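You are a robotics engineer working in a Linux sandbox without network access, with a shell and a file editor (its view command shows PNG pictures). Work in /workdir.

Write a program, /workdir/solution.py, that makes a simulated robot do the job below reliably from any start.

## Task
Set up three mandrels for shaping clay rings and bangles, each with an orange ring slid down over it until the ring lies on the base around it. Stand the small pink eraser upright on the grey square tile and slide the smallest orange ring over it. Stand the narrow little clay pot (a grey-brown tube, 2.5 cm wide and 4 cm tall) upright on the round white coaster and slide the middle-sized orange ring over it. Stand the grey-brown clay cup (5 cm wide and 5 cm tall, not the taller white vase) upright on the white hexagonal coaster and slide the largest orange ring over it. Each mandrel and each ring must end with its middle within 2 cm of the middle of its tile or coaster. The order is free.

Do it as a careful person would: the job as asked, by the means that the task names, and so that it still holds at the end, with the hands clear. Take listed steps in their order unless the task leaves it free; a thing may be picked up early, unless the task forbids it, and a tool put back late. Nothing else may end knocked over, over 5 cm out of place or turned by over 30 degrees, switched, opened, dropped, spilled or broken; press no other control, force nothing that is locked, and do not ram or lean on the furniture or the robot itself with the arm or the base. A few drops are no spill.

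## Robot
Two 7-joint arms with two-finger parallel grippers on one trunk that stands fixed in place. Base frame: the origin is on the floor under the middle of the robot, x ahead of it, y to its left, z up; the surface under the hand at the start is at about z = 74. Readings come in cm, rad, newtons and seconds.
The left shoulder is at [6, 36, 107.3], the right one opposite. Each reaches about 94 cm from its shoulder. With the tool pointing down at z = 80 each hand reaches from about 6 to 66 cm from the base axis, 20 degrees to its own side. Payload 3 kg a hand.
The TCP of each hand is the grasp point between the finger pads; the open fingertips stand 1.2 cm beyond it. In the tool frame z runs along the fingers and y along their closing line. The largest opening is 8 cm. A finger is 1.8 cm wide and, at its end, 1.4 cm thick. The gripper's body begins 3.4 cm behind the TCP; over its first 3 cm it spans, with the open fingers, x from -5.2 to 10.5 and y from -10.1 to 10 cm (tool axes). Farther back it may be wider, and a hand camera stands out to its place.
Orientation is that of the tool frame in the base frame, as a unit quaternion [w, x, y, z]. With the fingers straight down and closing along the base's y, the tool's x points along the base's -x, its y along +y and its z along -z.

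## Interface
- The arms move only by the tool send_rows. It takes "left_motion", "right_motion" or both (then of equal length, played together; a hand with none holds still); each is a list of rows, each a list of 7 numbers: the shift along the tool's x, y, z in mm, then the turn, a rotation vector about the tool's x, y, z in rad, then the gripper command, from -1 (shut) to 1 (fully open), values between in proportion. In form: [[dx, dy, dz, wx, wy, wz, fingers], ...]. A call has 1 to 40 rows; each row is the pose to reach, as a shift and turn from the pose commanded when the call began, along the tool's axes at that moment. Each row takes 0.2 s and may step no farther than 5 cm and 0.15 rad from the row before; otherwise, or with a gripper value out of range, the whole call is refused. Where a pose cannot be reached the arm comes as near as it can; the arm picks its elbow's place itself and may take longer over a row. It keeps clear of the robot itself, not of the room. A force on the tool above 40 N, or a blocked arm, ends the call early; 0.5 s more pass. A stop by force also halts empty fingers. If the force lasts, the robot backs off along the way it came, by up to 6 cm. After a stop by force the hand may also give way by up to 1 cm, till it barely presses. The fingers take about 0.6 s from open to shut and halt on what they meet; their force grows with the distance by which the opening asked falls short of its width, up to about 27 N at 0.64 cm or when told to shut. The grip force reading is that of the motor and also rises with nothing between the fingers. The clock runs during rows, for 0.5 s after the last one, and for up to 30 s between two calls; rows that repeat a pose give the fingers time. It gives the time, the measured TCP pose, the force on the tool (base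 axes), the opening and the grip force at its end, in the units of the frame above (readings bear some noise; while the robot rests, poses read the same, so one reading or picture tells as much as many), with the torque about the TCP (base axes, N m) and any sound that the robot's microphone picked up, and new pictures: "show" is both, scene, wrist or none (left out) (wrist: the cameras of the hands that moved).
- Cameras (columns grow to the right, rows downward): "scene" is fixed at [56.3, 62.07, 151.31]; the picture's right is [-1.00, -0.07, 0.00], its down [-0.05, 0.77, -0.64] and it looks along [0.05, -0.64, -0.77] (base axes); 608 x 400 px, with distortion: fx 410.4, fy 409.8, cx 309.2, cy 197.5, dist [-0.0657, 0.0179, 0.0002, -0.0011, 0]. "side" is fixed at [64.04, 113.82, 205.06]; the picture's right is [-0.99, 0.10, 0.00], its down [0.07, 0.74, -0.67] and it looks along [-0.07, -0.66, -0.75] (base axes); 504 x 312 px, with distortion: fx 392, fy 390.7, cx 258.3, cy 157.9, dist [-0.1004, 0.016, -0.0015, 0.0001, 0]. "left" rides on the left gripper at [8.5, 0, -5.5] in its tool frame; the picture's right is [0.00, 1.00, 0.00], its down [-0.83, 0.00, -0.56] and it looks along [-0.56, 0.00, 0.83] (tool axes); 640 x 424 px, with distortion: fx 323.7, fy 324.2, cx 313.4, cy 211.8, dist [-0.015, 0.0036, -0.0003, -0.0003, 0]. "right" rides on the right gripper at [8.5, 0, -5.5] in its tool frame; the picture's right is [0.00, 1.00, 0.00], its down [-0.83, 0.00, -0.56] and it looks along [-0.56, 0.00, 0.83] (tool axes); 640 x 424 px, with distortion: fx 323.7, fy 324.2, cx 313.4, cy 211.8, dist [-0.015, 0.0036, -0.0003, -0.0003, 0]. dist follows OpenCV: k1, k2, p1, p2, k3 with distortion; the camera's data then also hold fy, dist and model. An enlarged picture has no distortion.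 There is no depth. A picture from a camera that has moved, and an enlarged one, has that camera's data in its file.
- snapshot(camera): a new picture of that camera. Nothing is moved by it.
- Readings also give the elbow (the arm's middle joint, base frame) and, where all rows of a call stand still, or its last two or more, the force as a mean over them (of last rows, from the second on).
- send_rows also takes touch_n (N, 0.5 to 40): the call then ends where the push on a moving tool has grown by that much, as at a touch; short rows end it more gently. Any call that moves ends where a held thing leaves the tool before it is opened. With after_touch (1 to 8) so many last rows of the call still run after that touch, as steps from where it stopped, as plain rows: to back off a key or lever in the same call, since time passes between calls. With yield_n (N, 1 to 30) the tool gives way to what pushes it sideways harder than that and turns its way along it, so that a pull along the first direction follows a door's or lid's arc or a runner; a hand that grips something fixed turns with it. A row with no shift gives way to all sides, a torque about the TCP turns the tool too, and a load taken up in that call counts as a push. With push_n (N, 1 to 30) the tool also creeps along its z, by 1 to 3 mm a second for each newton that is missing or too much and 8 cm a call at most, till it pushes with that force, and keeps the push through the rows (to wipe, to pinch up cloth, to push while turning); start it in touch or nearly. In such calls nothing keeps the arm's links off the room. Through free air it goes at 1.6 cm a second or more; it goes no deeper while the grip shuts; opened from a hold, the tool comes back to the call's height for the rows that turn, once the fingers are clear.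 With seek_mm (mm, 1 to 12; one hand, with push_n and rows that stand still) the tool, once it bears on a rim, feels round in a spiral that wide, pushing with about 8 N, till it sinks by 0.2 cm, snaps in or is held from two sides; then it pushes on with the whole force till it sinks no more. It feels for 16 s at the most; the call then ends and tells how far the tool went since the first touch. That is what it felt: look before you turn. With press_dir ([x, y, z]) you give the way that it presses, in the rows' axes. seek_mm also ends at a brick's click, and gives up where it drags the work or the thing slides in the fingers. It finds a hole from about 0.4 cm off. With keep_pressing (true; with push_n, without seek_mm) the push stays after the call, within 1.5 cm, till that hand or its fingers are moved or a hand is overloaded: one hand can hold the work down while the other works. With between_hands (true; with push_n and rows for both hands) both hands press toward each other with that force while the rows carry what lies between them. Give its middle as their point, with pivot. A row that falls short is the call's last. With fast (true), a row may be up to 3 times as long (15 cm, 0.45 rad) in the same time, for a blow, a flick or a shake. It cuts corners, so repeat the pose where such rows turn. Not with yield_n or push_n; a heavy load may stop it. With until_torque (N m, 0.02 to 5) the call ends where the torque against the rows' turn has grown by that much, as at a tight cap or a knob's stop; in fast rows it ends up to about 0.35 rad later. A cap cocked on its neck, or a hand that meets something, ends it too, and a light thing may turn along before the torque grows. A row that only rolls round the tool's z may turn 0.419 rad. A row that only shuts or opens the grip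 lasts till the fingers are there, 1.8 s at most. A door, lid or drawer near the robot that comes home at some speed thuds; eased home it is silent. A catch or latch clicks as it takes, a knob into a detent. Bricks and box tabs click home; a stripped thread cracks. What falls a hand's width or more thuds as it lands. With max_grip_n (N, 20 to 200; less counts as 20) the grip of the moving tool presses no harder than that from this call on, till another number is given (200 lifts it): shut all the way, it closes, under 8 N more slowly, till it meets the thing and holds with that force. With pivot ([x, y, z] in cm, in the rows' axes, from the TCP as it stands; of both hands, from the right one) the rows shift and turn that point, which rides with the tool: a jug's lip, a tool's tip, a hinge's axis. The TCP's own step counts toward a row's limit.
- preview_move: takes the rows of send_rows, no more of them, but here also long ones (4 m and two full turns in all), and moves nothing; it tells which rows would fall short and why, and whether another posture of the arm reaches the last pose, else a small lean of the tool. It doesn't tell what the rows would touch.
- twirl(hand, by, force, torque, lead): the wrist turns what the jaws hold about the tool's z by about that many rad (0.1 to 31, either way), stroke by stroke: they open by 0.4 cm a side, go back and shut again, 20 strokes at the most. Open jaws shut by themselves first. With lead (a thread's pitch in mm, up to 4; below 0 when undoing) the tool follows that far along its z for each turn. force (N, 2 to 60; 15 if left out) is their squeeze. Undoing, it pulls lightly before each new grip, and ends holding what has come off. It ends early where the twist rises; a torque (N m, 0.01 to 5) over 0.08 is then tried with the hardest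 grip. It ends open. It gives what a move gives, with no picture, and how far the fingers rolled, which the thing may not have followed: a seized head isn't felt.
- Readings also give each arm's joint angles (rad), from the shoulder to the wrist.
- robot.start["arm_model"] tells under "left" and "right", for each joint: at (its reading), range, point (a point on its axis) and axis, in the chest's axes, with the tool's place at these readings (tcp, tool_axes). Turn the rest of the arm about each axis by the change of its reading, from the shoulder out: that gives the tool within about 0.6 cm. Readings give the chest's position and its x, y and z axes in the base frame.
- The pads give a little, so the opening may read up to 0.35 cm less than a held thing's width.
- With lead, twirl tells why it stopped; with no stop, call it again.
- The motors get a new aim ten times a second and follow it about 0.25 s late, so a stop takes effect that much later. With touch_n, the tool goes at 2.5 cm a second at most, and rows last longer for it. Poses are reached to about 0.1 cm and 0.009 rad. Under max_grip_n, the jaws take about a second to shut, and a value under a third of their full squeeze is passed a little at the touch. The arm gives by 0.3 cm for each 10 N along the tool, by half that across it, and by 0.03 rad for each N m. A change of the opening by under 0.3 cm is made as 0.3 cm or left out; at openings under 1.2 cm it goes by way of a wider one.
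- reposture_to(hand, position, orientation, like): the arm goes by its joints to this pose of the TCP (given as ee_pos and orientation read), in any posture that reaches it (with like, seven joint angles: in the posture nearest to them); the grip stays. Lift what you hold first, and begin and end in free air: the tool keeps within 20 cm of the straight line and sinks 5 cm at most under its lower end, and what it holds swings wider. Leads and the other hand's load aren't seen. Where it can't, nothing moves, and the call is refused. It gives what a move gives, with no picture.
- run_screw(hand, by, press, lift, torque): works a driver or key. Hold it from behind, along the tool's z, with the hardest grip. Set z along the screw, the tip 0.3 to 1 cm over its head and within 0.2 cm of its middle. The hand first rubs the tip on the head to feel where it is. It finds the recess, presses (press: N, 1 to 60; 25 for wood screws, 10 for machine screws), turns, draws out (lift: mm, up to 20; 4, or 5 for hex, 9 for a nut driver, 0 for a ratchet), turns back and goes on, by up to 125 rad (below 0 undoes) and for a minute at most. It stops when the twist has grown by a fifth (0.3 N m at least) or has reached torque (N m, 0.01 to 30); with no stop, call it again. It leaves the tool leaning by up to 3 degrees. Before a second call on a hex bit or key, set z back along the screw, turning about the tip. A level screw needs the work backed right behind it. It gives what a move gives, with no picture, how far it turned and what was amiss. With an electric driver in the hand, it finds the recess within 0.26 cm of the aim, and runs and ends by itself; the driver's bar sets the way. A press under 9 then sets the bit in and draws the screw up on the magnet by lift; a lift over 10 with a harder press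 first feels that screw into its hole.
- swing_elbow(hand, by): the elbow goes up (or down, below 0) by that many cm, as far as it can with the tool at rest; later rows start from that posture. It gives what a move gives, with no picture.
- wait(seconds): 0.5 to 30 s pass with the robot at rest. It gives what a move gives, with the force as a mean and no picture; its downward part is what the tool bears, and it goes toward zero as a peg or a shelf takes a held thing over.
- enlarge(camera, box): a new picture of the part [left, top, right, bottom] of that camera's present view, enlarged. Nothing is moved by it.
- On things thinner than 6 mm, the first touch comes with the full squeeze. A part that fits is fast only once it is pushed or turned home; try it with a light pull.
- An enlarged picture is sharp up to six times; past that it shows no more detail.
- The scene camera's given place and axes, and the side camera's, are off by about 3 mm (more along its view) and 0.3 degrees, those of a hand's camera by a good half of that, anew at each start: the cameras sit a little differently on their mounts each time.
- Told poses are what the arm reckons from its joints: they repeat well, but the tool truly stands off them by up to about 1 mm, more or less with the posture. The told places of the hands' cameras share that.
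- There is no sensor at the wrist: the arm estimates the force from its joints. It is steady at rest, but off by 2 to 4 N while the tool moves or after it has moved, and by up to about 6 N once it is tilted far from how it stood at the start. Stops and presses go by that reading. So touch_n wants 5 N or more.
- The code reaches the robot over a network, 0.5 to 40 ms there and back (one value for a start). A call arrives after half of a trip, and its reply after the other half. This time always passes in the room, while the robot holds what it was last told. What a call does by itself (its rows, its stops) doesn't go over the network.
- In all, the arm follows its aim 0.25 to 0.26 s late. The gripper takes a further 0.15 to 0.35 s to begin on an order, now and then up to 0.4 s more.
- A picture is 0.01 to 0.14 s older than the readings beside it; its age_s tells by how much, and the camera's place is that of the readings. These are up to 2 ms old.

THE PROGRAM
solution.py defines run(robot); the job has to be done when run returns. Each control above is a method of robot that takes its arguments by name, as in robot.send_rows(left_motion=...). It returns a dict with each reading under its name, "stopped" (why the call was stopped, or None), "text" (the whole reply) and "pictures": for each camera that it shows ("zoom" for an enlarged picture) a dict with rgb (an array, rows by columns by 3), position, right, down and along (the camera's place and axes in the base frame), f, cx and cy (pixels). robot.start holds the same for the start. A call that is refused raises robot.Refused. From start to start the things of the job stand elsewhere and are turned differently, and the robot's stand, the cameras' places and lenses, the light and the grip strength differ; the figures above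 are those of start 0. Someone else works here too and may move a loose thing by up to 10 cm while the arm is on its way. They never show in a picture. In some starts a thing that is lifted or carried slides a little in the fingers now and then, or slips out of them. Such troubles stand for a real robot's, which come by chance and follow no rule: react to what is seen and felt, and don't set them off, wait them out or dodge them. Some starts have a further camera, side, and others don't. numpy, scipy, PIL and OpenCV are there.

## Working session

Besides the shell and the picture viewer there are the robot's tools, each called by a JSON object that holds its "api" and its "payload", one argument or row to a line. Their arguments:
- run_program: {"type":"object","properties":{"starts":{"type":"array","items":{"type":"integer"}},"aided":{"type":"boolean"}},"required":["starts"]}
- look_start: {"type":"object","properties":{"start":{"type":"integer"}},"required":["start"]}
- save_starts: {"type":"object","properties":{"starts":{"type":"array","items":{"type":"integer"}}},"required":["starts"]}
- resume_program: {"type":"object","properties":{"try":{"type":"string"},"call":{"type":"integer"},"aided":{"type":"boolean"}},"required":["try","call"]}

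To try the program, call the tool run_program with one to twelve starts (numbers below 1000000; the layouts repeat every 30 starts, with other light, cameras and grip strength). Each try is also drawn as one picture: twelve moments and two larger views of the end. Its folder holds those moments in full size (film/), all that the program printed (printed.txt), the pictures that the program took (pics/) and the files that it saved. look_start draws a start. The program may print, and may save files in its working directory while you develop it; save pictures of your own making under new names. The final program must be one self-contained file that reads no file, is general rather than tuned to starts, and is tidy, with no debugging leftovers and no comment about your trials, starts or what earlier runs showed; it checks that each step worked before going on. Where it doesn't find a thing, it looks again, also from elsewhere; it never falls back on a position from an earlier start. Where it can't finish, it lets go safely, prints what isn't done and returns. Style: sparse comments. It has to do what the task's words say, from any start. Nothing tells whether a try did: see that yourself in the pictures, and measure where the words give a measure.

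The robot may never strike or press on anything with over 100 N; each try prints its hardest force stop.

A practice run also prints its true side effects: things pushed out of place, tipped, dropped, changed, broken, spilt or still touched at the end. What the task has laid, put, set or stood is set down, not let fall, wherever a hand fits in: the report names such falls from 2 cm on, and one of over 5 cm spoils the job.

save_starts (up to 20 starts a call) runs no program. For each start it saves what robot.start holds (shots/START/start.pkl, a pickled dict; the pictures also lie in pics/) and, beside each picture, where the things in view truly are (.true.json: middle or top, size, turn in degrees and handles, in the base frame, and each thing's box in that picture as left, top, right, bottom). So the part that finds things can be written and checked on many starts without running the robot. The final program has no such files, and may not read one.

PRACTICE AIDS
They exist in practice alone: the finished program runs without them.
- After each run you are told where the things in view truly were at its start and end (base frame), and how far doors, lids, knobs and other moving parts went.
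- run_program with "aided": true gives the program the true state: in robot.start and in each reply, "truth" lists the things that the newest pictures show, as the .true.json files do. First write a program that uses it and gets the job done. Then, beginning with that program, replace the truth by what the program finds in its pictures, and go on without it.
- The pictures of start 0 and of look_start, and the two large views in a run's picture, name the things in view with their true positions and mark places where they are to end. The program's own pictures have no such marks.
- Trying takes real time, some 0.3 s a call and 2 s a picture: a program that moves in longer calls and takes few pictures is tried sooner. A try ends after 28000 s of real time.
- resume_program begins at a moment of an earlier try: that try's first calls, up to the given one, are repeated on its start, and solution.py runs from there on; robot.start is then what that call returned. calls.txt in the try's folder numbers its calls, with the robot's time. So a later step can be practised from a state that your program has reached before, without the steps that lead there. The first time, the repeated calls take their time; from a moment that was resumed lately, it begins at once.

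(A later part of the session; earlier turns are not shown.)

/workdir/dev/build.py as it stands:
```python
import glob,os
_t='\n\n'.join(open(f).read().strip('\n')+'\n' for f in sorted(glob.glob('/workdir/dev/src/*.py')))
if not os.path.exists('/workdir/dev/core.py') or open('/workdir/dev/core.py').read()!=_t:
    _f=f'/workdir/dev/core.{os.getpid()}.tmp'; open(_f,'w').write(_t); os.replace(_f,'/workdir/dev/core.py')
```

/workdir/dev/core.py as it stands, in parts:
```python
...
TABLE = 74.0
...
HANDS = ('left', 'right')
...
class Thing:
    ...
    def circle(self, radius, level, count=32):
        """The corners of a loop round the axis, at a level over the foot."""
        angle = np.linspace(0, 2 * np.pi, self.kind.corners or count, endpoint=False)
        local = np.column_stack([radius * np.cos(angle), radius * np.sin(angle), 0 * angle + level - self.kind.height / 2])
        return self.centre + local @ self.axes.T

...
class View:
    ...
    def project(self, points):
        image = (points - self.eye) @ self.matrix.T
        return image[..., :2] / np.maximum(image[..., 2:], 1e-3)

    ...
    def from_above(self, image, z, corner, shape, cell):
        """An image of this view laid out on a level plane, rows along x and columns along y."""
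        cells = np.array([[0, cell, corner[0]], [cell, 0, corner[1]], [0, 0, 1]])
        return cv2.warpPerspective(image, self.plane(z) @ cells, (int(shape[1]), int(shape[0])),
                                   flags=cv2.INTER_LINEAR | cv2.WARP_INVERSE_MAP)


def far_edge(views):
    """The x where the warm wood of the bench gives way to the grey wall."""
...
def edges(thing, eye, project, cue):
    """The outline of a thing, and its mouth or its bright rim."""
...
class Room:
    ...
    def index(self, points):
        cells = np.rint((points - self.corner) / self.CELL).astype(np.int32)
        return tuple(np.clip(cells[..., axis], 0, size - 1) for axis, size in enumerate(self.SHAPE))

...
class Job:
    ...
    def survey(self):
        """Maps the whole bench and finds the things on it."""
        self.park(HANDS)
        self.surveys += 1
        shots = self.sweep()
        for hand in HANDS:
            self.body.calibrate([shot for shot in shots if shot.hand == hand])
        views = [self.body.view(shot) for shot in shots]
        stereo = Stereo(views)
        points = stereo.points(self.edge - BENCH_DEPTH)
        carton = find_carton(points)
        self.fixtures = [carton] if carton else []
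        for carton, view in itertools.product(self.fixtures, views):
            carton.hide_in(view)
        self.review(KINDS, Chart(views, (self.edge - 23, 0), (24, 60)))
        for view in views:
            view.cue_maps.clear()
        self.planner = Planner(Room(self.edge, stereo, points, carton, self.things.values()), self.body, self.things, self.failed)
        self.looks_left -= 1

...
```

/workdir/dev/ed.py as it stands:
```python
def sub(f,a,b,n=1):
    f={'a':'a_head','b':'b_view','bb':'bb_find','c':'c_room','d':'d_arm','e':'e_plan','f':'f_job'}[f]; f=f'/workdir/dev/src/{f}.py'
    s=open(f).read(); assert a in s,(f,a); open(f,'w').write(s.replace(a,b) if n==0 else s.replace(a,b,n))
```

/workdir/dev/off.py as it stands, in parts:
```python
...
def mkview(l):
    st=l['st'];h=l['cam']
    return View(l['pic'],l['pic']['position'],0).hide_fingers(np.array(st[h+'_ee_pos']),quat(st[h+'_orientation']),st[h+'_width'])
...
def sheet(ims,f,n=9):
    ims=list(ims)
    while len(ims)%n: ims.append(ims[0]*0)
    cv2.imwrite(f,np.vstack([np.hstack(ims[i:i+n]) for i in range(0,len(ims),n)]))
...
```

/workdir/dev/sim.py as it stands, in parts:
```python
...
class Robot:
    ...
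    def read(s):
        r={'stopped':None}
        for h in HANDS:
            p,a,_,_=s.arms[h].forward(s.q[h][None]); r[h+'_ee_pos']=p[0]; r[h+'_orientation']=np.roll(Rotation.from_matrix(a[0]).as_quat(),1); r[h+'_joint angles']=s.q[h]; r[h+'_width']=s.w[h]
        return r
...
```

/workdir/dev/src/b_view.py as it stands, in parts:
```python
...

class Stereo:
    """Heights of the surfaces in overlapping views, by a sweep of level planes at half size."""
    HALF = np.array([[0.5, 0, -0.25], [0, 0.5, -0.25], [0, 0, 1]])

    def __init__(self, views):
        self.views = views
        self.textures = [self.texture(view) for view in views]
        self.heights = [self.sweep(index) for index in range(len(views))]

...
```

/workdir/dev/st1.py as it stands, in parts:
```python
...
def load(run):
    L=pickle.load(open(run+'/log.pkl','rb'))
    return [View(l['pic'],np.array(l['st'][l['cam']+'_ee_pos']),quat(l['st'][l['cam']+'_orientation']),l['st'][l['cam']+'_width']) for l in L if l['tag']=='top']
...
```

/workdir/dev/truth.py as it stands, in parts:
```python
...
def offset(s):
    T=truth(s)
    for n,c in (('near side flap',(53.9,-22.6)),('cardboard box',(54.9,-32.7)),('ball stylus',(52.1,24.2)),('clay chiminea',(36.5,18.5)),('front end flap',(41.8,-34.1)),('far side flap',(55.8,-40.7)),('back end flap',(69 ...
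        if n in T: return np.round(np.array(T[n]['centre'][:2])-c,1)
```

View /workdir/runs/022_start342/film.png

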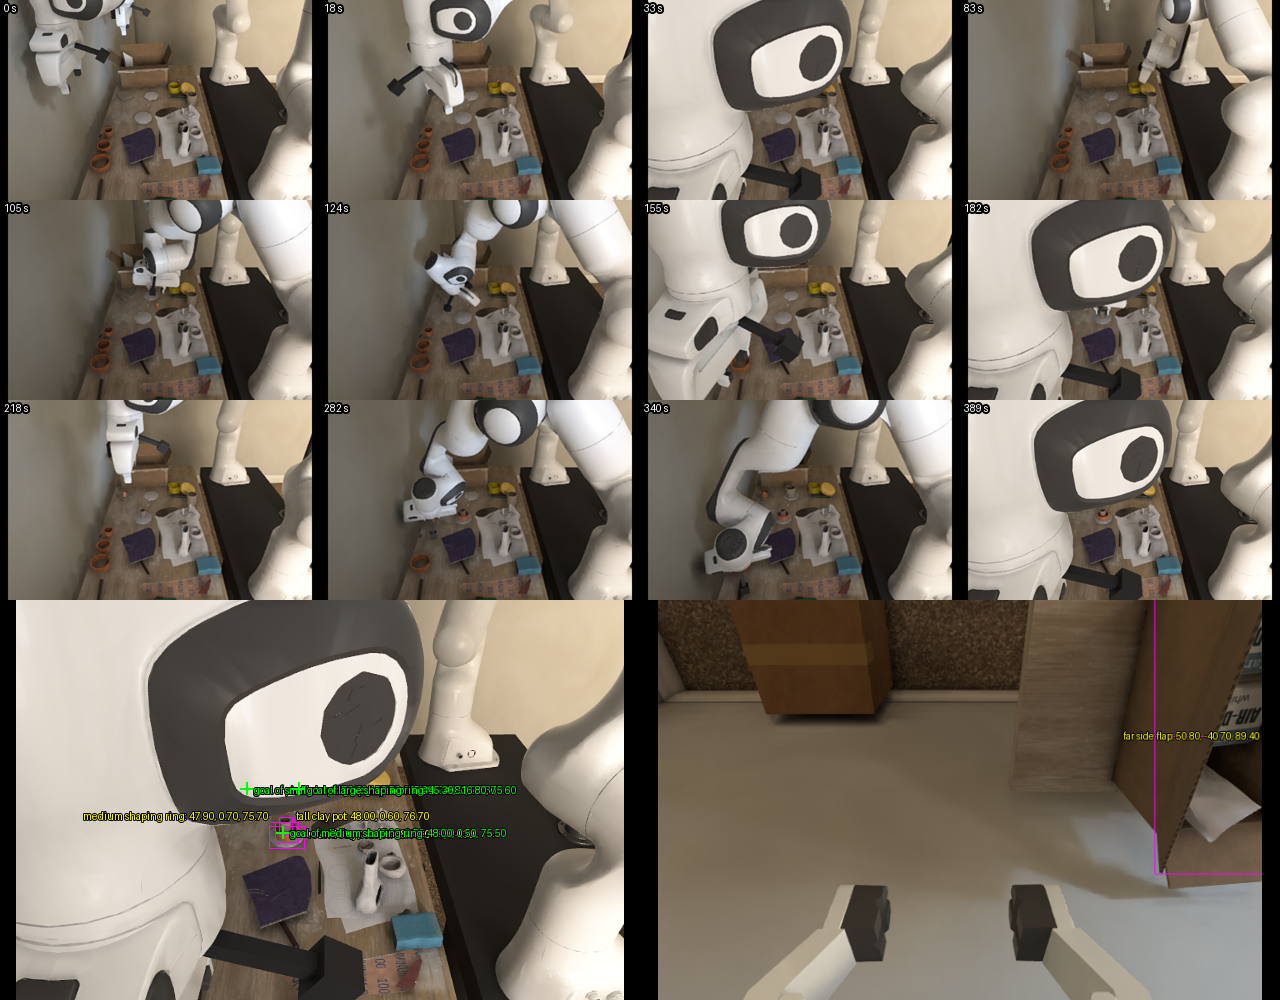

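```bash
cd /workdir; cat dev/truth.py; cat dev/off.py | head -60; cat dev/edge.py | head -50
```

```text
import json,glob,numpy as np
NAMES={'eraser':'pink eraser','pot':'tall clay pot','cup':'damp clay cup','tile':'damp clay tile','round':'round clay coaster','hex':'hexagonal clay coaster','small':'small shaping ring','middle':'medium shaping ring','large':'large shaping ring'}
def truth(s):
    T={}
    for k in (s%30,s%30+30):
        for f in glob.glob(f'/workdir/shots/{k}/pics/*.true.json'):
            for t in json.load(open(f))['things']: T.setdefault(t['name'],t)
    return T
def offset(s):
    T=truth(s)
    for n,c in (('near side flap',(53.9,-22.6)),('cardboard box',(54.9,-32.7)),('ball stylus',(52.1,24.2)),('clay chiminea',(36.5,18.5)),('front end flap',(41.8,-34.1)),('far side flap',(55.8,-40.7)),('back end flap',(69.2,-31.1)),('yellow slip cup',(38.5,-22.1))):
        if n in T: return np.round(np.array(T[n]['centre'][:2])-c,1)
import sys,os,pickle,time; sys.path.insert(0,'/workdir/dev')
import build
from core import *
import core
from truth import truth,offset,NAMES
from base import quat
np.set_printoptions(precision=2,suppress=True,linewidth=200)
def mkview(l):
    st=l['st'];h=l['cam']
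    return View(l['pic'],l['pic']['position'],0).hide_fingers(np.array(st[h+'_ee_pos']),quat(st[h+'_orientation']),st[h+'_width'])
def true_things(s):
    T=truth(s); return {n:standing(n,T[N]['centre'],turn=np.radians(T[N]['yaw']+45*(n=='tile'))) for n,N in NAMES.items()}
def stereo_of(V,key):
    f=f'/workdir/dev/cache/{key}.pkl'
    if os.path.exists(f):
        S=Stereo.__new__(Stereo); S.views=V; S.heights=[h.astype(np.float32) for h in pickle.load(open(f,'rb'))]
    else:
        S=Stereo(V); pickle.dump([h.astype(np.float32) for h in S.heights],open(f,'wb'))
    return S
def show_room(R,things,s):
    solid=R.clutter==0
    H=np.where(solid.any(-1),(60-solid[...,::-1].argmax(-1))*.5,0)
    im=cv2.applyColorMap(np.clip(H*12+20,0,255).astype(np.uint8),cv2.COLORMAP_TURBO); im[H==0]=0; im[(H==0)&R.bare]=70
    im=cv2.resize(im,None,fx=3,fy=3,interpolation=cv2.INTER_NEAREST)
    px=lambda p:(int((p[1]-R.corner[1])*6+1),int((p[0]-R.corner[0])*6+1))
    for t in things.values(): cv2.circle(im,px(t.centre),int(t.kind.radius*6),(255,255,255),1)
    o=offset(s); a=np.array([.994,.11]);b=np.array([-.11,.994]);p=np.array([54.1,-26.1])+o
    cv2.polylines(im,[np.array([px(p+a*i*12+b*j*6.7) for i,j in((-1,0),(-1,1),(1,1),(1,0))])],True,(0,0,0),1)
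    cv2.putText(im,str(s),(5,20),0,.7,(255,255,255),2); return im
import glob
def truth_things(l):
    out={}
    for n,t in l['truth'].items():
        th=Thing(n,np.array(t['centre'],float),turning(np.radians(t['yaw']+{'tile':45,'hex':HEX0}.get(n,0))*UP))
        if not t.get('held') and t['tilt']<3:
            th.centre[2]=(74 if th.foot<74.4 else 74.7)+th.kind.height/2
        out[n]=th
    return out
HEX0=0
_logs={}
def log_of(run):
    L=pickle.load(open(run+'/log.pkl','rb'))
    for l in L:
        st=l['st']; h=l['cam']
        if h in HANDS:
            o,a=np.array(st[h+'_ee_pos']),quat(st[h+'_orientation']); l['tool']=(o,a)
            m=[k for k in L if k['cam']==h][0]; mo,ma=np.array(m['st'][h+'_ee_pos']),quat(m['st'][h+'_orientation'])
            l['view']=View(l['pic'],o+a@((m['pic']['position']-mo)@ma),0); l['view'].hide_fingers(o,a,st[h+'_width'])
    return [l for l in L if 'view' in l]
def draw(thing,view,others=(),size=200,col=(0,255,0)):
    o=Outline(thing,view,list(others)); c=view.project(thing.centre); r=max(np.ptp(view.project(np.vstack([thing.circle(*s) for s in thing.kind.profile])),axis=0).max()*.7,14); k=size/2/r
    im=cv2.warpAffine(view.rgb[...,::-1],np.array([[k,0,size/2-k*c[0]],[0,k,size/2-k*c[1]]]),(size,size),flags=cv2.INTER_CUBIC)
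    im=np.clip(im*(120/max(im.mean(),1)),0,255).astype(np.uint8)
    for p,w,cue in o.parts:
        for q in (view.project(p+thing.centre)-c)*k+size/2: cv2.circle(im,(int(q[0]),int(q[1])),1,col,-1)
    return im
def sheet(ims,f,n=9):
    ims=list(ims)
    while len(ims)%n: ims.append(ims[0]*0)
    cv2.imwrite(f,np.vstack([np.hstack(ims[i:i+n]) for i in range(0,len(ims),n)]))
import sys; sys.path.insert(0,'dev')
from vis import *; from truth import *
from scipy import ndimage as ni
def far_edge(cams):
    xs=np.arange(45,110,.2); ys=np.arange(-40,50,.25)
    X,Y=np.meshgrid(xs,ys,indexing='ij')
    P=np.stack([X,Y,X*0+74],-1)
    G=[];O=[]
    for c in cams:
        m=project(c,P).astype(np.float32)
        H,W=c['rgb'].shape[:2]
        ok=(m[...,0]>2)&(m[...,0]<W-3)&(m[...,1]>2)&(m[...,1]<H-3)
        ok&=~((m[...,1]>285)&(abs(m[...,0]-320)>95))
        im=np.log(cv2.remap(c['rgb'].astype(np.float32),m[...,0],m[...,1],cv2.INTER_LINEAR)+12)
        im=cv2.GaussianBlur(im,(0,0),sigmaX=6,sigmaY=.8)
        g=np.pad(im[4:]-im[:-4],((2,2),(0,0),(0,0)))
        ok=ni.binary_erosion(ok,iterations=4)
        G.append(g);O.append(ok)
    G=np.concatenate(G,1);O=np.concatenate(O,1)
    red=G[...,0]-G[...,2]
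    n=O.sum(1)+60
    return xs,(np.clip(-red,-.06,.06)*O).sum(1)/n,(np.clip(-G.mean(-1),-.25,.25)*O).sum(1)/n
from scipy.signal import find_peaks
for s in range(40):
    d=pickle.load(open(f'shots/{s}/start.pkl','rb'))
    xs,a,b=far_edge([d['pictures']['left'],d['pictures']['right']])
    out=[]
    for q in (a,b,a*4+b):
        k,_=find_peaks(q,distance=8); k=k[np.argsort(-q[k])][:2]
        out.append([(round(float(xs[i]-70-offset(s)[0]),1),round(float(q[i]),3)) for i in k])
    print(s,out)
```

```bash
cd /workdir; cat > dev/t_edge.py <<'E'
import sys; sys.path.insert(0,'/workdir/dev')
from off import *
for f in sorted(glob.glob('runs/*/log.pkl')):
    s=int(f.split('start')[1].split('/')[0])
    L=pickle.load(open(f,'rb')); V=[mkview(l) for l in L if l['tag']=='start']
    if len(V)<2: continue
    e=far_edge(V); print(f.split('/')[1],round(e,1),round(e-70-offset(s)[0],1),end=' | ')
print()
for s in range(40):
    d=pickle.load(open(f'shots/{s}/start.pkl','rb'))
    V=[mkview(dict(st=d,cam=h,pic=d['pictures'][h])) for h in HANDS]
    print(s,round(far_edge(V)-70-offset(s)[0],1),end=' | ')
E
python3 dev/t_edge.py
```

```text
Traceback (most recent call last):
  File "/workdir/dev/t_edge.py", line 5, in <module>
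    L=pickle.load(open(f,'rb')); V=[mkview(l) for l in L if l['tag']=='start']
                                    ~~~~~~^^^
  File "/workdir/dev/off.py", line 10, in mkview
    return View(l['pic'],l['pic']['position'],0).hide_fingers(np.array(st[h+'_ee_pos']),quat(st[h+'_orientation']),st[h+'_width'])
                                                                       ~~^^^^^^^^^^^^^
KeyError: 'scene_ee_pos'
```

```bash
cd /workdir; sed -i "s/if l\['tag'\]=='start'\]/if l['tag']=='start' and l['cam'] in HANDS]/" dev/t_edge.py; python3 dev/t_edge.py
```

```text
005_start0 75.1 0.1 | 005_start12 65.3 0.3 | 005_start13 70.1 0.1 | 005_start16 65.5 0.5 | 005_start25 75.1 0.1 | 005_start26 65.1 0.1 | 005_start29 70.1 0.1 | 005_start4 79.9 -0.1 | 005_start5 70.1 0.1 | 005_start7 85.1 0.1 | 005_start8 70.3 0.3 | 005_start9 80.1 0.1 | 006_start30 74.7 -0.3 | 006_start37 84.9 -0.1 | 006_start38 70.3 0.3 | 006_start39 80.1 0.1 | 006_start42 65.1 0.1 | 006_start43 69.9 -0.1 | 006_start55 75.1 0.1 | 006_start59 69.9 -0.1 | 009_start1 70.1 0.1 | 009_start12 65.3 0.3 | 009_start29 70.1 0.1 | 009_start4 79.9 -0.1 | 010_start102 65.3 0.3 | 010_start112 74.9 -0.1 | 010_start133 70.1 0.1 | 010_start67 85.1 0.1 | 010_start68 69.7 -0.3 | 010_start71 70.3 0.3 | 010_start77 75.1 0.1 | 010_start85 75.1 0.1 | 011_start67 85.1 0.1 | 011_start68 69.7 -0.3 | 011_start71 70.3 0.3 | 011_start85 75.1 0.1 | 014_start31 70.5 0.5 | 014_start34 80.1 0.1 | 014_start35 69.7 -0.3 | 014_start40 69.7 -0.3 | 017_start308 69.9 -0.1 | 017_start311 70.1 0.1 | 017_start317 75.5 0.5 | 017_start325 75.1 0.1 | 019_start305 70.3 0.3 | 019_start307 85.1 0.1 | 019_start312 65.1 0.1 | 019_start313 69.9 -0.1 | 019_start315 69.9 -0.1 | 019_start324 65.5 0.5 | 019_start329 70.3 0.3 | 020_start312 65.1 0.1 | 020_start322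 75.1 0.1 | 020_start329 70.3 0.3 | 020_start345 69.7 -0.3 | 022_start337 85.3 0.3 | 022_start342 68.1 3.1 | 022_start359 70.1 0.1 | 
0 0.1 | 1 0.1 | 2 -0.1 | 3 0.3 | 4 -0.1 | 5 0.1 | 6 -0.3 | 7 0.1 | 8 0.3 | 9 0.1 | 10 0.3 | 11 0.1 | 12 0.3 | 13 0.1 | 14 -0.3 | 15 0.1 | 16 0.5 | 17 0.3 | 18 -0.1 | 19 0.1 | 20 -0.1 | 21 0.5 | 22 0.1 | 23 0.3 | 24 -0.1 | 25 0.1 | 26 0.1 | 27 0.3 | 28 -0.1 | 29 0.1 | 30 -0.3 | 31 0.5 | 32 0.1 | 33 0.1 | 34 0.1 | 35 -0.3 | 36 0.1 | 37 -0.1 | 38 0.3 | 39 0.1 | 
```

```bash
cd /workdir; cat > dev/t_edge2.py <<'E'
import sys; sys.path.insert(0,'/workdir/dev')
from off import *
L=pickle.load(open('runs/022_start342/log.pkl','rb')); V=[mkview(l) for l in L if l['tag']=='start' and l['cam'] in HANDS]
ims=[]
for v in V+[mkview(l) for l in L if l['tag']=='survey'][8:10]:
    im=np.clip(v.rgb[...,::-1]*1.5,0,255).astype(np.uint8).copy()
    for x,c in((65,(0,255,0)),(68.1,(0,0,255))):
        for y in range(-40,50,4):
            p=v.project(np.array([x,y,74.])); cv2.circle(im,(int(p[0]),int(p[1])),2,c,-1)
    ims.append(im)
sheet(ims,'dev/m1.png',2)
E
python3 dev/t_edge2.py
```

```text
(no output)
```

View /workdir/dev/m1.png

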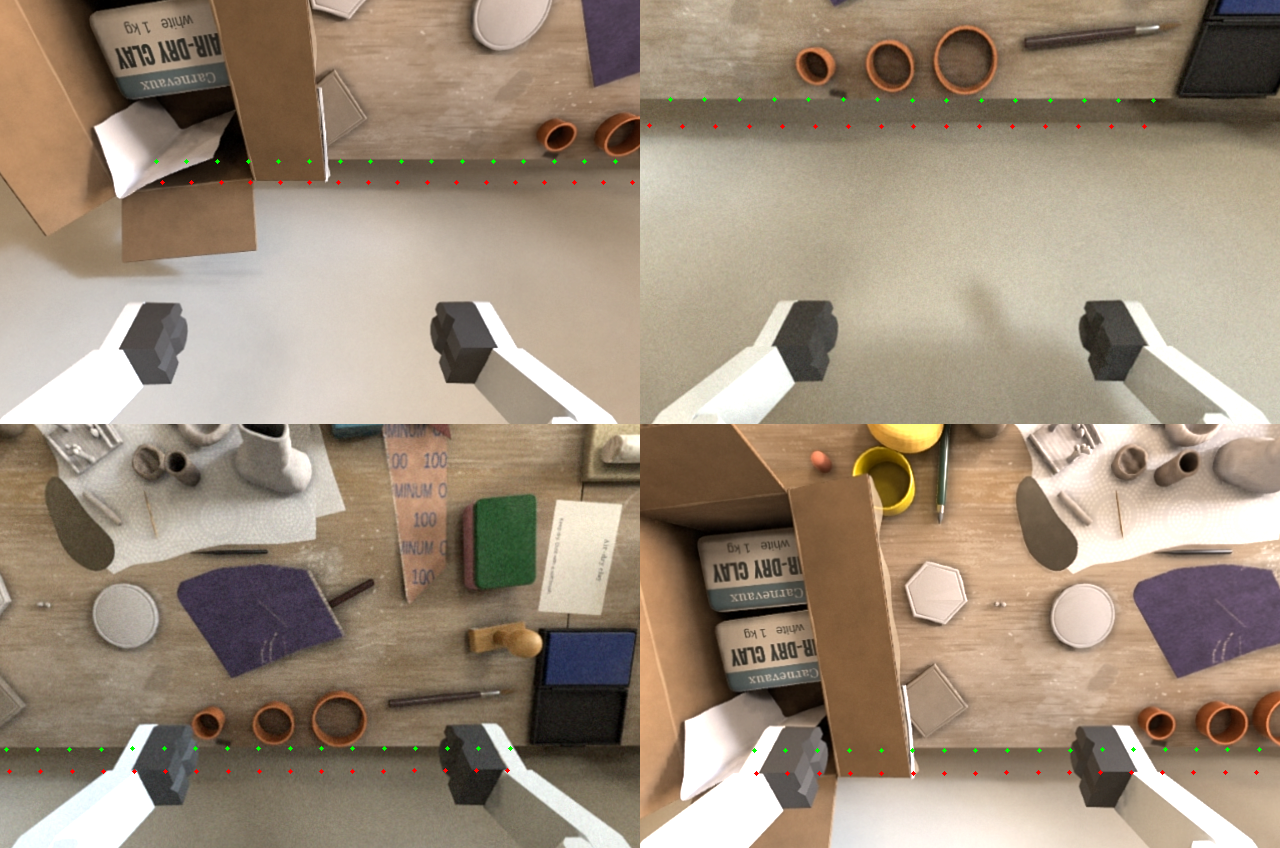

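{"api": "save_starts", "payload": {
  "starts": [402,406,416,432,436,446,462,466,476,400,401,403,404,405,407,408,409,410,411,412]
}}

```text
shots/402: start.pkl, pics/000_scene.true.json, pics/000_right.true.json, pics/000_left.true.json, pics/000_side.true.json
shots/406: start.pkl, pics/000_scene.true.json, pics/000_right.true.json, pics/000_left.true.json, pics/000_side.true.json
shots/416: start.pkl, pics/000_scene.true.json, pics/000_right.true.json, pics/000_left.true.json, pics/000_side.true.json
shots/432: start.pkl, pics/000_scene.true.json, pics/000_right.true.json, pics/000_left.true.json, pics/000_side.true.json
shots/436: start.pkl, pics/000_scene.true.json, pics/000_right.true.json, pics/000_left.true.json, pics/000_side.true.json
shots/446: start.pkl, pics/000_scene.true.json, pics/000_right.true.json, pics/000_left.true.json, pics/000_side.true.json
shots/462: start.pkl, pics/000_scene.true.json, pics/000_right.true.json, pics/000_left.true.json, pics/000_side.true.json
shots/466: start.pkl, pics/000_scene.true.json, pics/000_right.true.json, pics/000_left.true.json, pics/000_side.true.json
shots/476: start.pkl, pics/000_scene.true.json, pics/000_right.true.json, pics/000_left.true.json, pics/000_side.true.json
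shots/400: start.pkl, pics/000_scene.true.json, pics/000_right.true.json, pics/000_left.true.json, pics/000_side.true.json
shots/401: start.pkl, pics/000_scene.true.json, pics/000_right.true.json, pics/000_left.true.json, pics/000_side.true.json
shots/403: start.pkl, pics/000_scene.true.json, pics/000_right.true.json, pics/000_left.true.json, pics/000_side.true.json
shots/404: start.pkl, pics/000_scene.true.json, pics/000_right.true.json, pics/000_left.true.json, pics/000_side.true.json
shots/405: start.pkl, pics/000_scene.true.json, pics/000_right.true.json, pics/000_left.true.json, pics/000_side.true.json
shots/407: start.pkl, pics/000_scene.true.json, pics/000_right.true.json, pics/000_left.true.json, pics/000_side.true.json
shots/408: start.pkl, pics/000_scene.true.json, pics/000_right.true.json, pics/000_left.true.json, pics/000_side.true.json
shots/409: start.pkl, pics/000_scene.true.json, pics/000_right.true.json, pics/000_left.true.json, pics/000_side.true.json
shots/410: start.pkl, pics/000_scene.true.json, pics/000_right.true.json, pics/000_left.true.json, pics/000_side.true.json
shots/411: start.pkl, pics/000_scene.true.json, pics/000_right.true.json, pics/000_left.true.json, pics/000_side.true.json
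shots/412: start.pkl, pics/000_scene.true.json, pics/000_right.true.json, pics/000_left.true.json, pics/000_side.true.json
```

{"api": "save_starts", "payload": {
  "starts": [413,414,415,417,418,419,420,421,422,423,424,425,426,427,428,429,430,431,433,434]
}}

```text
shots/413: start.pkl, pics/000_scene.true.json, pics/000_right.true.json, pics/000_left.true.json, pics/000_side.true.json
shots/414: start.pkl, pics/000_scene.true.json, pics/000_right.true.json, pics/000_left.true.json, pics/000_side.true.json
shots/415: start.pkl, pics/000_scene.true.json, pics/000_right.true.json, pics/000_left.true.json, pics/000_side.true.json
shots/417: start.pkl, pics/000_scene.true.json, pics/000_right.true.json, pics/000_left.true.json, pics/000_side.true.json
shots/418: start.pkl, pics/000_scene.true.json, pics/000_right.true.json, pics/000_left.true.json, pics/000_side.true.json
shots/419: start.pkl, pics/000_scene.true.json, pics/000_right.true.json, pics/000_left.true.json, pics/000_side.true.json
shots/420: start.pkl, pics/000_scene.true.json, pics/000_right.true.json, pics/000_left.true.json, pics/000_side.true.json
shots/421: start.pkl, pics/000_scene.true.json, pics/000_right.true.json, pics/000_left.true.json, pics/000_side.true.json
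shots/422: start.pkl, pics/000_scene.true.json, pics/000_right.true.json, pics/000_left.true.json, pics/000_side.true.json
shots/423: start.pkl, pics/000_scene.true.json, pics/000_right.true.json, pics/000_left.true.json, pics/000_side.true.json
shots/424: start.pkl, pics/000_scene.true.json, pics/000_right.true.json, pics/000_left.true.json, pics/000_side.true.json
shots/425: start.pkl, pics/000_scene.true.json, pics/000_right.true.json, pics/000_left.true.json, pics/000_side.true.json
shots/426: start.pkl, pics/000_scene.true.json, pics/000_right.true.json, pics/000_left.true.json, pics/000_side.true.json
shots/427: start.pkl, pics/000_scene.true.json, pics/000_right.true.json, pics/000_left.true.json, pics/000_side.true.json
shots/428: start.pkl, pics/000_scene.true.json, pics/000_right.true.json, pics/000_left.true.json, pics/000_side.true.json
shots/429: start.pkl, pics/000_scene.true.json, pics/000_right.true.json, pics/000_left.true.json, pics/000_side.true.json
shots/430: start.pkl, pics/000_scene.true.json, pics/000_right.true.json, pics/000_left.true.json, pics/000_side.true.json
shots/431: start.pkl, pics/000_scene.true.json, pics/000_right.true.json, pics/000_left.true.json, pics/000_side.true.json
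shots/433: start.pkl, pics/000_scene.true.json, pics/000_right.true.json, pics/000_left.true.json, pics/000_side.true.json
shots/434: start.pkl, pics/000_scene.true.json, pics/000_right.true.json, pics/000_left.true.json, pics/000_side.true.json
```

{"api": "save_starts", "payload": {
  "starts": [435,437,438,439,440,441,442,443,444,445,447,448,449,450,451,452,453,454,455,456]
}}

```text
shots/435: start.pkl, pics/000_scene.true.json, pics/000_right.true.json, pics/000_left.true.json, pics/000_side.true.json
shots/437: start.pkl, pics/000_scene.true.json, pics/000_right.true.json, pics/000_left.true.json, pics/000_side.true.json
shots/438: start.pkl, pics/000_scene.true.json, pics/000_right.true.json, pics/000_left.true.json, pics/000_side.true.json
shots/439: start.pkl, pics/000_scene.true.json, pics/000_right.true.json, pics/000_left.true.json, pics/000_side.true.json
shots/440: start.pkl, pics/000_scene.true.json, pics/000_right.true.json, pics/000_left.true.json, pics/000_side.true.json
shots/441: start.pkl, pics/000_scene.true.json, pics/000_right.true.json, pics/000_left.true.json, pics/000_side.true.json
shots/442: start.pkl, pics/000_scene.true.json, pics/000_right.true.json, pics/000_left.true.json, pics/000_side.true.json
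shots/443: start.pkl, pics/000_scene.true.json, pics/000_right.true.json, pics/000_left.true.json, pics/000_side.true.json
shots/444: start.pkl, pics/000_scene.true.json, pics/000_right.true.json, pics/000_left.true.json, pics/000_side.true.json
shots/445: start.pkl, pics/000_scene.true.json, pics/000_right.true.json, pics/000_left.true.json, pics/000_side.true.json
shots/447: start.pkl, pics/000_scene.true.json, pics/000_right.true.json, pics/000_left.true.json, pics/000_side.true.json
shots/448: start.pkl, pics/000_scene.true.json, pics/000_right.true.json, pics/000_left.true.json, pics/000_side.true.json
shots/449: start.pkl, pics/000_scene.true.json, pics/000_right.true.json, pics/000_left.true.json, pics/000_side.true.json
shots/450: start.pkl, pics/000_scene.true.json, pics/000_right.true.json, pics/000_left.true.json, pics/000_side.true.json
shots/451: start.pkl, pics/000_scene.true.json, pics/000_right.true.json, pics/000_left.true.json, pics/000_side.true.json
shots/452: start.pkl, pics/000_scene.true.json, pics/000_right.true.json, pics/000_left.true.json, pics/000_side.true.json
shots/453: start.pkl, pics/000_scene.true.json, pics/000_right.true.json, pics/000_left.true.json, pics/000_side.true.json
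shots/454: start.pkl, pics/000_scene.true.json, pics/000_right.true.json, pics/000_left.true.json, pics/000_side.true.json
shots/455: start.pkl, pics/000_scene.true.json, pics/000_right.true.json, pics/000_left.true.json, pics/000_side.true.json
shots/456: start.pkl, pics/000_scene.true.json, pics/000_right.true.json, pics/000_left.true.json, pics/000_side.true.json
```

```bash
cd /workdir; cat > dev/t_edge3.py <<'E'
import sys; sys.path.insert(0,'/workdir/dev')
from off import *
from scipy.signal import find_peaks
def cases():
    for f in sorted(glob.glob('shots/*/start.pkl')):
        s=int(f.split('/')[1]); d=pickle.load(open(f,'rb'))
        yield s,[mkview(dict(st=d,cam=h,pic=d['pictures'][h])) for h in HANDS]
    done=set(range(40))
    for f in sorted(glob.glob('runs/*/log.pkl')):
        s=int(f.split('start')[1].split('/')[0])
        if s in done: continue
        L=pickle.load(open(f,'rb')); V=[mkview(l) for l in L if l['tag']=='start' and l['cam'] in HANDS]
        if len(V)==2: done.add(s); yield s,V
corner, shape, cell = (45.0, -40.0), (325, 450), 0.2
def old(views):
    steps, seen = 0.0, 75.0
    for view in views:
        warmth = view.from_above(view.log[..., 0] - view.log[..., 2], TABLE, corner, shape, cell)
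        warmth = ndimage.gaussian_filter(warmth, (0.8, 7))
        free = ndimage.binary_erosion(view.from_above(view.free, TABLE, corner, shape, cell), iterations=5)[2:-2]
        steps = steps + (np.clip(warmth[:-4] - warmth[4:], -0.06, 0.06) * free).sum(1)
        seen = seen + free.sum(1)
    return corner[0]+(np.arange(len(steps))+3.5)*cell, steps/seen
def sharp(views,sat=0.03,wide=3.0):
    steps, seen = 0.0, 75.0
    for view in views:
        log = view.from_above(view.log, TABLE, corner, shape, cell)
        slope = ndimage.gaussian_filter(log, (0.8, 7, 0), (1,0,0)) 
        slope = slope - ndimage.median_filter(slope,(11,1,1))
        free = ndimage.binary_erosion(view.from_above(view.free, TABLE, corner, shape, cell), iterations=5)
        st=np.linalg.norm(slope,axis=-1)
        steps = steps + (st/(st+sat)*free).sum(1)
        seen = seen + free.sum(1)
    return corner[0]+(np.arange(len(steps)))*cell, steps/seen
def both(views):
    x,a=old(views); x2,b=sharp(views); b=np.interp(x,x2,b)
    return x,np.maximum(a,0)*b
def last(views,k=1.):
    x,b=sharp(views)
    beyond=np.array([b[i+5:i+50].max() if i+5<len(b) else 0 for i in range(len(b))])
    return x,b-k*beyond
def allthree(views):
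    x,a=old(views); x2,b=last(views,.5); b=np.interp(x,x2,b)
    return x,np.maximum(a,0)*np.maximum(b,0)
if __name__=='__main__':
    R={}
    for s,V in cases():
        E=70+offset(s)[0]
        for f in (old,sharp,both,last,allthree):
            x,q=f(V); near=abs(x-E)<.9; far=abs(x-E)>1.3
            R.setdefault(f.__name__,[]).append((q[far].max()/max(q[near].max(),1e-6),s,round(x[far][q[far].argmax()]-E,1),x[near][q[near].argmax()]-E))
    for k,r in R.items():
        r.sort(reverse=True); e=np.array([a[3] for a in r]); print(k,len(r),[(round(float(a),2),s,float(d)) for a,s,d,_ in r[:8]],'median',round(r[len(r)//2][0],2),'err',e.mean().round(2),e.std().round(2),abs(e).max().round(2))
E
time python3 dev/t_edge3.py
```

```text
old 129 [(1.72, 342, 3.1), (0.92, 102, 1.7), (0.77, 21, 2.3), (0.77, 12, 1.5), (0.73, 412, 1.9), (0.68, 27, -21.9), (0.67, 403, -5.7), (0.66, 67, 1.3)] median 0.4 err 0.09 0.22 0.5
sharp 129 [(1.22, 67, -33.4), (1.19, 427, -34.2), (1.04, 7, -29.0), (1.03, 337, -21.2), (0.99, 307, -23.8), (0.93, 18, -21.2), (0.92, 13, -6.2), (0.92, 133, -6.2)] median 0.64 err -0.37 0.17 0.8
both 129 [(1.23, 342, 2.9), (0.91, 21, 2.1), (0.91, 102, 1.7), (0.79, 427, -20.3), (0.6, 7, -31.9), (0.55, 412, 1.7), (0.54, 307, -24.5), (0.54, 403, -5.7)] median 0.21 err -0.28 0.19 0.7
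last 129 [(1.79, 102, 1.6), (0.84, 342, 4.4), (0.74, 431, 4.2), (0.68, 313, 1.4), (0.66, 444, 4.4), (0.65, 17, 4.2), (0.64, 412, 1.6), (0.62, 67, 23.0)] median 0.26 err -0.35 0.2 0.8
allthree 129 [(1.27, 342, 2.9), (1.15, 102, 1.7), (0.87, 21, 2.1), (0.58, 412, 1.7), (0.58, 427, -20.3), (0.37, 444, 1.5), (0.37, 7, -24.3), (0.36, 307, -24.5)] median 0.1 err -0.28 0.18 0.7
real	0m54.635s
user	0m55.079s
sys	0m2.410s
```

```bash
cd /workdir; cat > dev/t_edge4.py <<'E'
import sys; sys.path.insert(0,'/workdir/dev')
from t_edge3 import *
done=set(); R={}
def prof(view):
    log = view.from_above(view.log, TABLE, corner, shape, cell)
    slope = ndimage.gaussian_filter(log, (0.8, 7, 0), (1,0,0)) 
    free = ndimage.binary_erosion(view.from_above(view.free, TABLE, corner, shape, cell), iterations=5)
    return slope[:,::6].astype(np.float16),free[:,::6]
out={}
for f in sorted(glob.glob('runs/*/log.pkl')):
    s=int(f.split('start')[1].split('/')[0])
    if s in done or f<'runs/009': continue
    L=pickle.load(open(f,'rb')); V=[mkview(l) for l in L if l['tag']=='start' and l['cam'] in HANDS]+[mkview(l) for l in L if l['tag']=='survey'][:18]
    if len(V)<20: continue
    done.add(s); out[s]=[prof(v) for v in V]
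pickle.dump(out,open('dev/cache/edges.pkl','wb')); print(len(out))
print([v.eye.round() for v in V])
E
time python3 dev/t_edge4.py; cat > dev/t_edge5.py <<'E'
import sys; sys.path.insert(0,'/workdir/dev')
from off import *
D=pickle.load(open('dev/cache/edges.pkl','rb')); x=45+.2*np.arange(325)
def warm(sl): return np.clip(-(sl[...,0]-sl[...,2])*4,-.06,.06)
def anyedge(sl):
    st=np.linalg.norm(sl,axis=-1); return st/(st+.03)
def sharp(sl):
    st=np.linalg.norm(sl-ndimage.median_filter(sl,(11,1,1)),axis=-1); return st/(st+.03)
def mean(P,f): return sum((f(sl.astype(np.float32))*fr).sum(1) for sl,fr in P)/(12+sum(fr.sum(1) for sl,fr in P))
F=dict(warm=lambda P:mean(P,warm),any=lambda P:mean(P,anyedge),sharp=lambda P:mean(P,sharp),both=lambda P:np.maximum(mean(P,warm),0)*mean(P,anyedge),both2=lambda P:np.maximum(mean(P,warm),0)*mean(P,sharp))
for k,f in F.items():
    r=[]
    for s,P in D.items():
        E=70+offset(s)[0]; q=f(P[2:]); near=abs(x-E)<.9; far=abs(x-E)>1.3
        r.append((q[far].max()/max(q[near].max(),1e-6),s,round(x[far][q[far].argmax()]-E,1),x[near][q[near].argmax()]-E))
    r.sort(reverse=True); e=np.array([a[3] for a in r]); print(k,len(r),[(round(float(a),2),s,float(d)) for a,s,d,_ in r[:8]],'median',round(r[len(r)//2][0],2),'err',e.mean().round(2),e.std().round(2),abs(e).max().round(2))
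E
python3 dev/t_edge5.py
```

```text
20
[array([ 44., -22., 103.]), array([ 42.,  25., 104.]), array([ 37.,  33., 113.]), array([ 37.,  -9., 113.]), array([ 37.,  20., 113.]), array([ 37., -21., 113.]), array([ 37.,   6., 113.]), array([ 37., -33., 113.]), array([ 47.,   9., 113.]), array([ 47., -28., 112.]), array([ 47.,  23., 113.]), array([ 47., -15., 113.]), array([ 47.,  36., 113.]), array([ 47.,  -3., 113.]), array([ 60.,  31., 113.]), array([ 60.,  -8., 113.]), array([ 60.,  17., 113.]), array([ 60., -19., 113.]), array([ 60.,   4., 113.]), array([ 60., -31., 113.])]
warm 20 [(1.45, 342, 3.2), (1.31, 34, 2.4), (0.89, 325, 2.6), (0.89, 337, 2.6), (0.71, 315, 2.6), (0.7, 307, 2.8), (0.55, 31, 2.4), (0.46, 313, -6.6)] median 0.42 err -0.07 0.23 0.8
any 20 [(0.85, 311, 5.0), (0.84, 307, 2.8), (0.82, 34, 2.8), (0.81, 359, 2.8), (0.8, 31, 2.6), (0.8, 342, 4.6), (0.8, 315, 2.6), (0.8, 325, 2.8)] median 0.78 err -0.24 0.1 0.4
sharp 20 [(0.73, 311, -23.4), (0.69, 313, 3.0), (0.68, 35, -23.2), (0.66, 315, 2.6), (0.66, 308, -22.8), (0.63, 307, -35.2), (0.61, 342, 3.2), (0.6, 40, -2.0)] median 0.55 err -0.24 0.08 0.4
both 20 [(1.9, 342, 3.2), (1.37, 34, 2.6), (1.11, 325, 2.6), (0.8, 337, 2.6), (0.63, 315, 2.6), (0.62, 307, 2.8), (0.51, 31, 2.4), (0.33, 359, 2.6)] median 0.33 err -0.11 0.21 0.8
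both2 20 [(1.68, 342, 3.2), (0.91, 34, 2.6), (0.76, 325, 2.8), (0.61, 315, 2.6), (0.53, 337, 2.6), (0.49, 307, 3.0), (0.29, 305, 2.8), (0.28, 31, 2.6)] median 0.22 err -0.12 0.21 0.8
real	0m8.807s
user	0m8.708s
sys	0m2.050s
```

```bash
cd /workdir; cat > dev/t_edge6.py <<'E'
import sys; sys.path.insert(0,'/workdir/dev')
from t_edge3 import *
x=45+.2*np.arange(325)
def prof(view):
    log = view.from_above(view.log, TABLE, corner, shape, cell)
    slope = ndimage.gaussian_filter(log, (0.8, 7, 0), (1,0,0)) 
    free = ndimage.binary_erosion(view.from_above(view.free, TABLE, corner, shape, cell), iterations=5)
    return slope[:,::6].astype(np.float16),free[:,::6]
if not os.path.exists('dev/cache/edges0.pkl'): pickle.dump({s:[prof(v) for v in V] for s,V in cases()},open('dev/cache/edges0.pkl','wb'))
D0=pickle.load(open('dev/cache/edges0.pkl','rb')); D=pickle.load(open('dev/cache/edges.pkl','rb'))
def warm(sl): return np.clip(-(sl[...,0]-sl[...,2])*4,-.06,.06)
def sharp(sl,sat=.03,w=11):
    st=np.linalg.norm(sl-ndimage.median_filter(sl,(w,1,1)),axis=-1); return st/(st+sat)
def mean(P,f): return sum((f(sl.astype(np.float32))*fr).sum(1) for sl,fr in P)/(12+sum(fr.sum(1) for sl,fr in P))
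def ahead(q): return ndimage.maximum_filter1d(q,25,origin=-10)
F={f'sat{sat} w{w} p{p}':(lambda P,sat=sat,w=w,p=p:np.maximum(ahead(mean(P,warm)),0)**p*mean(P,lambda s:sharp(s,sat,w))) for sat in(.01,.03) for w in(7,11) for p in(.5,1)}
for k,f in F.items():
  for DD in (D0,D):
    r=[]
    for s,P in DD.items():
        E=70+offset(s)[0]; q=f(P[2:] or P); near=abs(x-E)<.9; far=abs(x-E)>1.3
        r.append((q[far].max()/max(q[near].max(),1e-6),s,round(x[far][q[far].argmax()]-E,1),x[near][q[near].argmax()]-E))
    r.sort(reverse=True); e=np.array([a[3] for a in r]); print(k,len(r),[(round(float(a),2),s,float(d)) for a,s,d,_ in r[:5]],'median',round(r[len(r)//2][0],2),'err',e.mean().round(2),e.std().round(2),abs(e).max().round(2))
E
time python3 dev/t_edge6.py
```

```text
sat0.01 w7 p0.5 129 [(0.99, 67, -33.2), (0.97, 427, -21.4), (0.96, 337, -34.2), (0.94, 34, -33.8), (0.88, 462, -4.0)] median 0.65 err -0.38 0.18 0.8
sat0.01 w7 p0.5 20 [(0.84, 35, -2.6), (0.8, 311, -3.2), (0.73, 307, -4.0), (0.72, 313, -4.0), (0.71, 342, 3.2)] median 0.59 err -0.25 0.15 0.6
sat0.01 w7 p1 129 [(0.97, 427, -4.8), (0.93, 67, -2.0), (0.88, 462, -4.0), (0.88, 337, -2.8), (0.88, 405, -3.0)] median 0.64 err -0.38 0.18 0.8
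sat0.01 w7 p1 20 [(0.84, 35, -2.6), (0.8, 311, -3.2), (0.73, 307, -4.0), (0.72, 313, -4.0), (0.71, 342, 3.2)] median 0.59 err -0.25 0.15 0.6
sat0.01 w11 p0.5 129 [(0.93, 427, -4.8), (0.92, 102, 1.6), (0.91, 67, -2.0), (0.9, 337, -33.6), (0.87, 4, -4.4)] median 0.7 err -0.36 0.16 0.8
sat0.01 w11 p0.5 20 [(0.79, 35, -2.4), (0.78, 311, -1.4), (0.73, 342, 3.2), (0.73, 40, -2.0), (0.73, 308, -1.4)] median 0.65 err -0.27 0.11 0.6
sat0.01 w11 p1 129 [(0.93, 427, -4.8), (0.91, 67, -2.0), (0.91, 102, 1.6), (0.87, 4, -4.4), (0.87, 7, -2.8)] median 0.7 err -0.36 0.16 0.8
sat0.01 w11 p1 20 [(0.79, 35, -2.4), (0.78, 311, -1.4), (0.73, 342, 3.2), (0.73, 40, -2.0), (0.73, 308, -1.4)] median 0.65 err -0.27 0.11 0.6
sat0.03 w7 p0.5 129 [(1.07, 67, -33.2), (1.03, 337, -34.2), (0.95, 427, -21.4), (0.91, 34, -33.8), (0.75, 405, -3.0)] median 0.51 err -0.37 0.17 0.8
sat0.03 w7 p0.5 20 [(0.71, 311, -3.2), (0.66, 35, -2.4), (0.59, 342, 3.2), (0.57, 307, -4.0), (0.57, 40, -2.0)] median 0.43 err -0.26 0.13 0.6
sat0.03 w7 p1 129 [(0.91, 427, -4.8), (0.9, 337, -34.2), (0.88, 67, -2.0), (0.78, 34, -33.8), (0.75, 405, -3.0)] median 0.49 err -0.37 0.17 0.8
sat0.03 w7 p1 20 [(0.71, 311, -3.2), (0.66, 35, -2.4), (0.59, 342, 3.2), (0.57, 307, -4.0), (0.57, 40, -2.0)] median 0.43 err -0.26 0.13 0.6
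sat0.03 w11 p0.5 129 [(0.94, 67, -33.4), (0.9, 337, -33.6), (0.87, 427, -4.8), (0.77, 102, 1.6), (0.77, 34, -33.8)] median 0.54 err -0.37 0.17 0.8
sat0.03 w11 p0.5 20 [(0.68, 311, -3.4), (0.62, 35, -1.6), (0.61, 342, 3.2), (0.6, 40, -2.0), (0.58, 312, -1.6)] median 0.48 err -0.24 0.08 0.4
sat0.03 w11 p1 129 [(0.88, 67, -2.0), (0.87, 427, -4.8), (0.78, 337, -33.6), (0.76, 102, 1.6), (0.76, 7, -2.8)] median 0.53 err -0.37 0.17 0.8
sat0.03 w11 p1 20 [(0.68, 311, -3.4), (0.62, 35, -1.6), (0.61, 342, 3.2), (0.6, 40, -2.0), (0.58, 312, -1.6)] median 0.47 err -0.24 0.08 0.4
real	0m27.957s
user	0m27.987s
sys	0m0.970s
```

```bash
cd /workdir; python3 - <<'E'
import sys; sys.path.insert(0,'dev')
from ed import sub
src=open('dev/src/b_view.py').read()
old=src[src.index('def far_edge'):src.index('class Stereo')]
new='''def far_edge(views, rough=None):
    """The x of the bench's far edge: roughly where wood gives way to grey wall, or the sharpest line near a rough value."""
    corner, shape, cell = (45.0, -40.0), (325, 450), 0.2
    total, seen = 0.0, 12.0
    for view in views:
        slope = ndimage.gaussian_filter(view.from_above(view.log, TABLE, corner, shape, cell), (1, 7, 0), (1, 0, 0))[:, ::6]
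        free = ndimage.binary_erosion(view.from_above(view.free, TABLE, corner, shape, cell), iterations=5)[:, ::6]
        if rough is None:
            strength = np.clip(slope[..., 2] - slope[..., 0], -0.015, 0.015)
        else:
            strength = np.tanh(20 * np.linalg.norm(slope - ndimage.median_filter(slope, (11, 1, 1)), axis=-1))
        total, seen = total + (strength * free).sum(1), seen + free.sum(1)
    places = corner[0] + cell * np.arange(1, shape[0] + 1)
    return places[np.argmax(total / seen * (rough is None or abs(places - rough + 1.5) < 4))]


'''
sub('b',old,new)
sub('f',"""        stereo = Stereo(views)
""","""        self.edge = far_edge(views, self.edge)
        stereo = Stereo(views)
""")
E
cat > dev/t_edge7.py <<'E'
import sys; sys.path.insert(0,'/workdir/dev')
from t_edge3 import *
print([ (s,round(float(e),1)) for s,V in cases() if abs(e:=far_edge(V)-70-offset(s)[0])>.5])
done=set()
for f in sorted(glob.glob('runs/*/log.pkl')):
    s=int(f.split('start')[1].split('/')[0])
    if s in done: continue
    L=pickle.load(open(f,'rb')); V=[mkview(l) for l in L if l['tag']=='start' and l['cam'] in HANDS]; W=[mkview(l) for l in L if l['tag']=='survey'][:18]
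    if len(W)<18: continue
    done.add(s); print(s,round(far_edge(W,far_edge(V))-70-offset(s)[0],1),end=' | ')
E
time python3 dev/t_edge7.py; cat runs/021_start337/printed.txt; cat runs/021_start359/printed.txt; grep -n -i "stop\|force" runs/021_start337/calls.txt | head
```

```text
[(102, 1.8), (342, 3.0)]
31 0.0 | 34 -0.2 | 35 0.0 | 40 0.0 | 308 0.0 | 311 -0.2 | 317 0.0 | 325 0.0 | 305 0.0 | 307 0.0 | 312 0.0 | 313 0.0 | 315 -0.2 | 324 0.0 | 329 0.0 | 322 0.0 | 345 0.0 | 337 -0.2 | 342 0.0 | 359 0.0 | Trying again: the smallest ring is not where it was.
Trying again: the hand was stopped on its way.
Not done: the clay cup on the hexagonal coaster with the largest ring round it.
real	0m15.128s
user	0m15.110s
sys	0m2.645s
```

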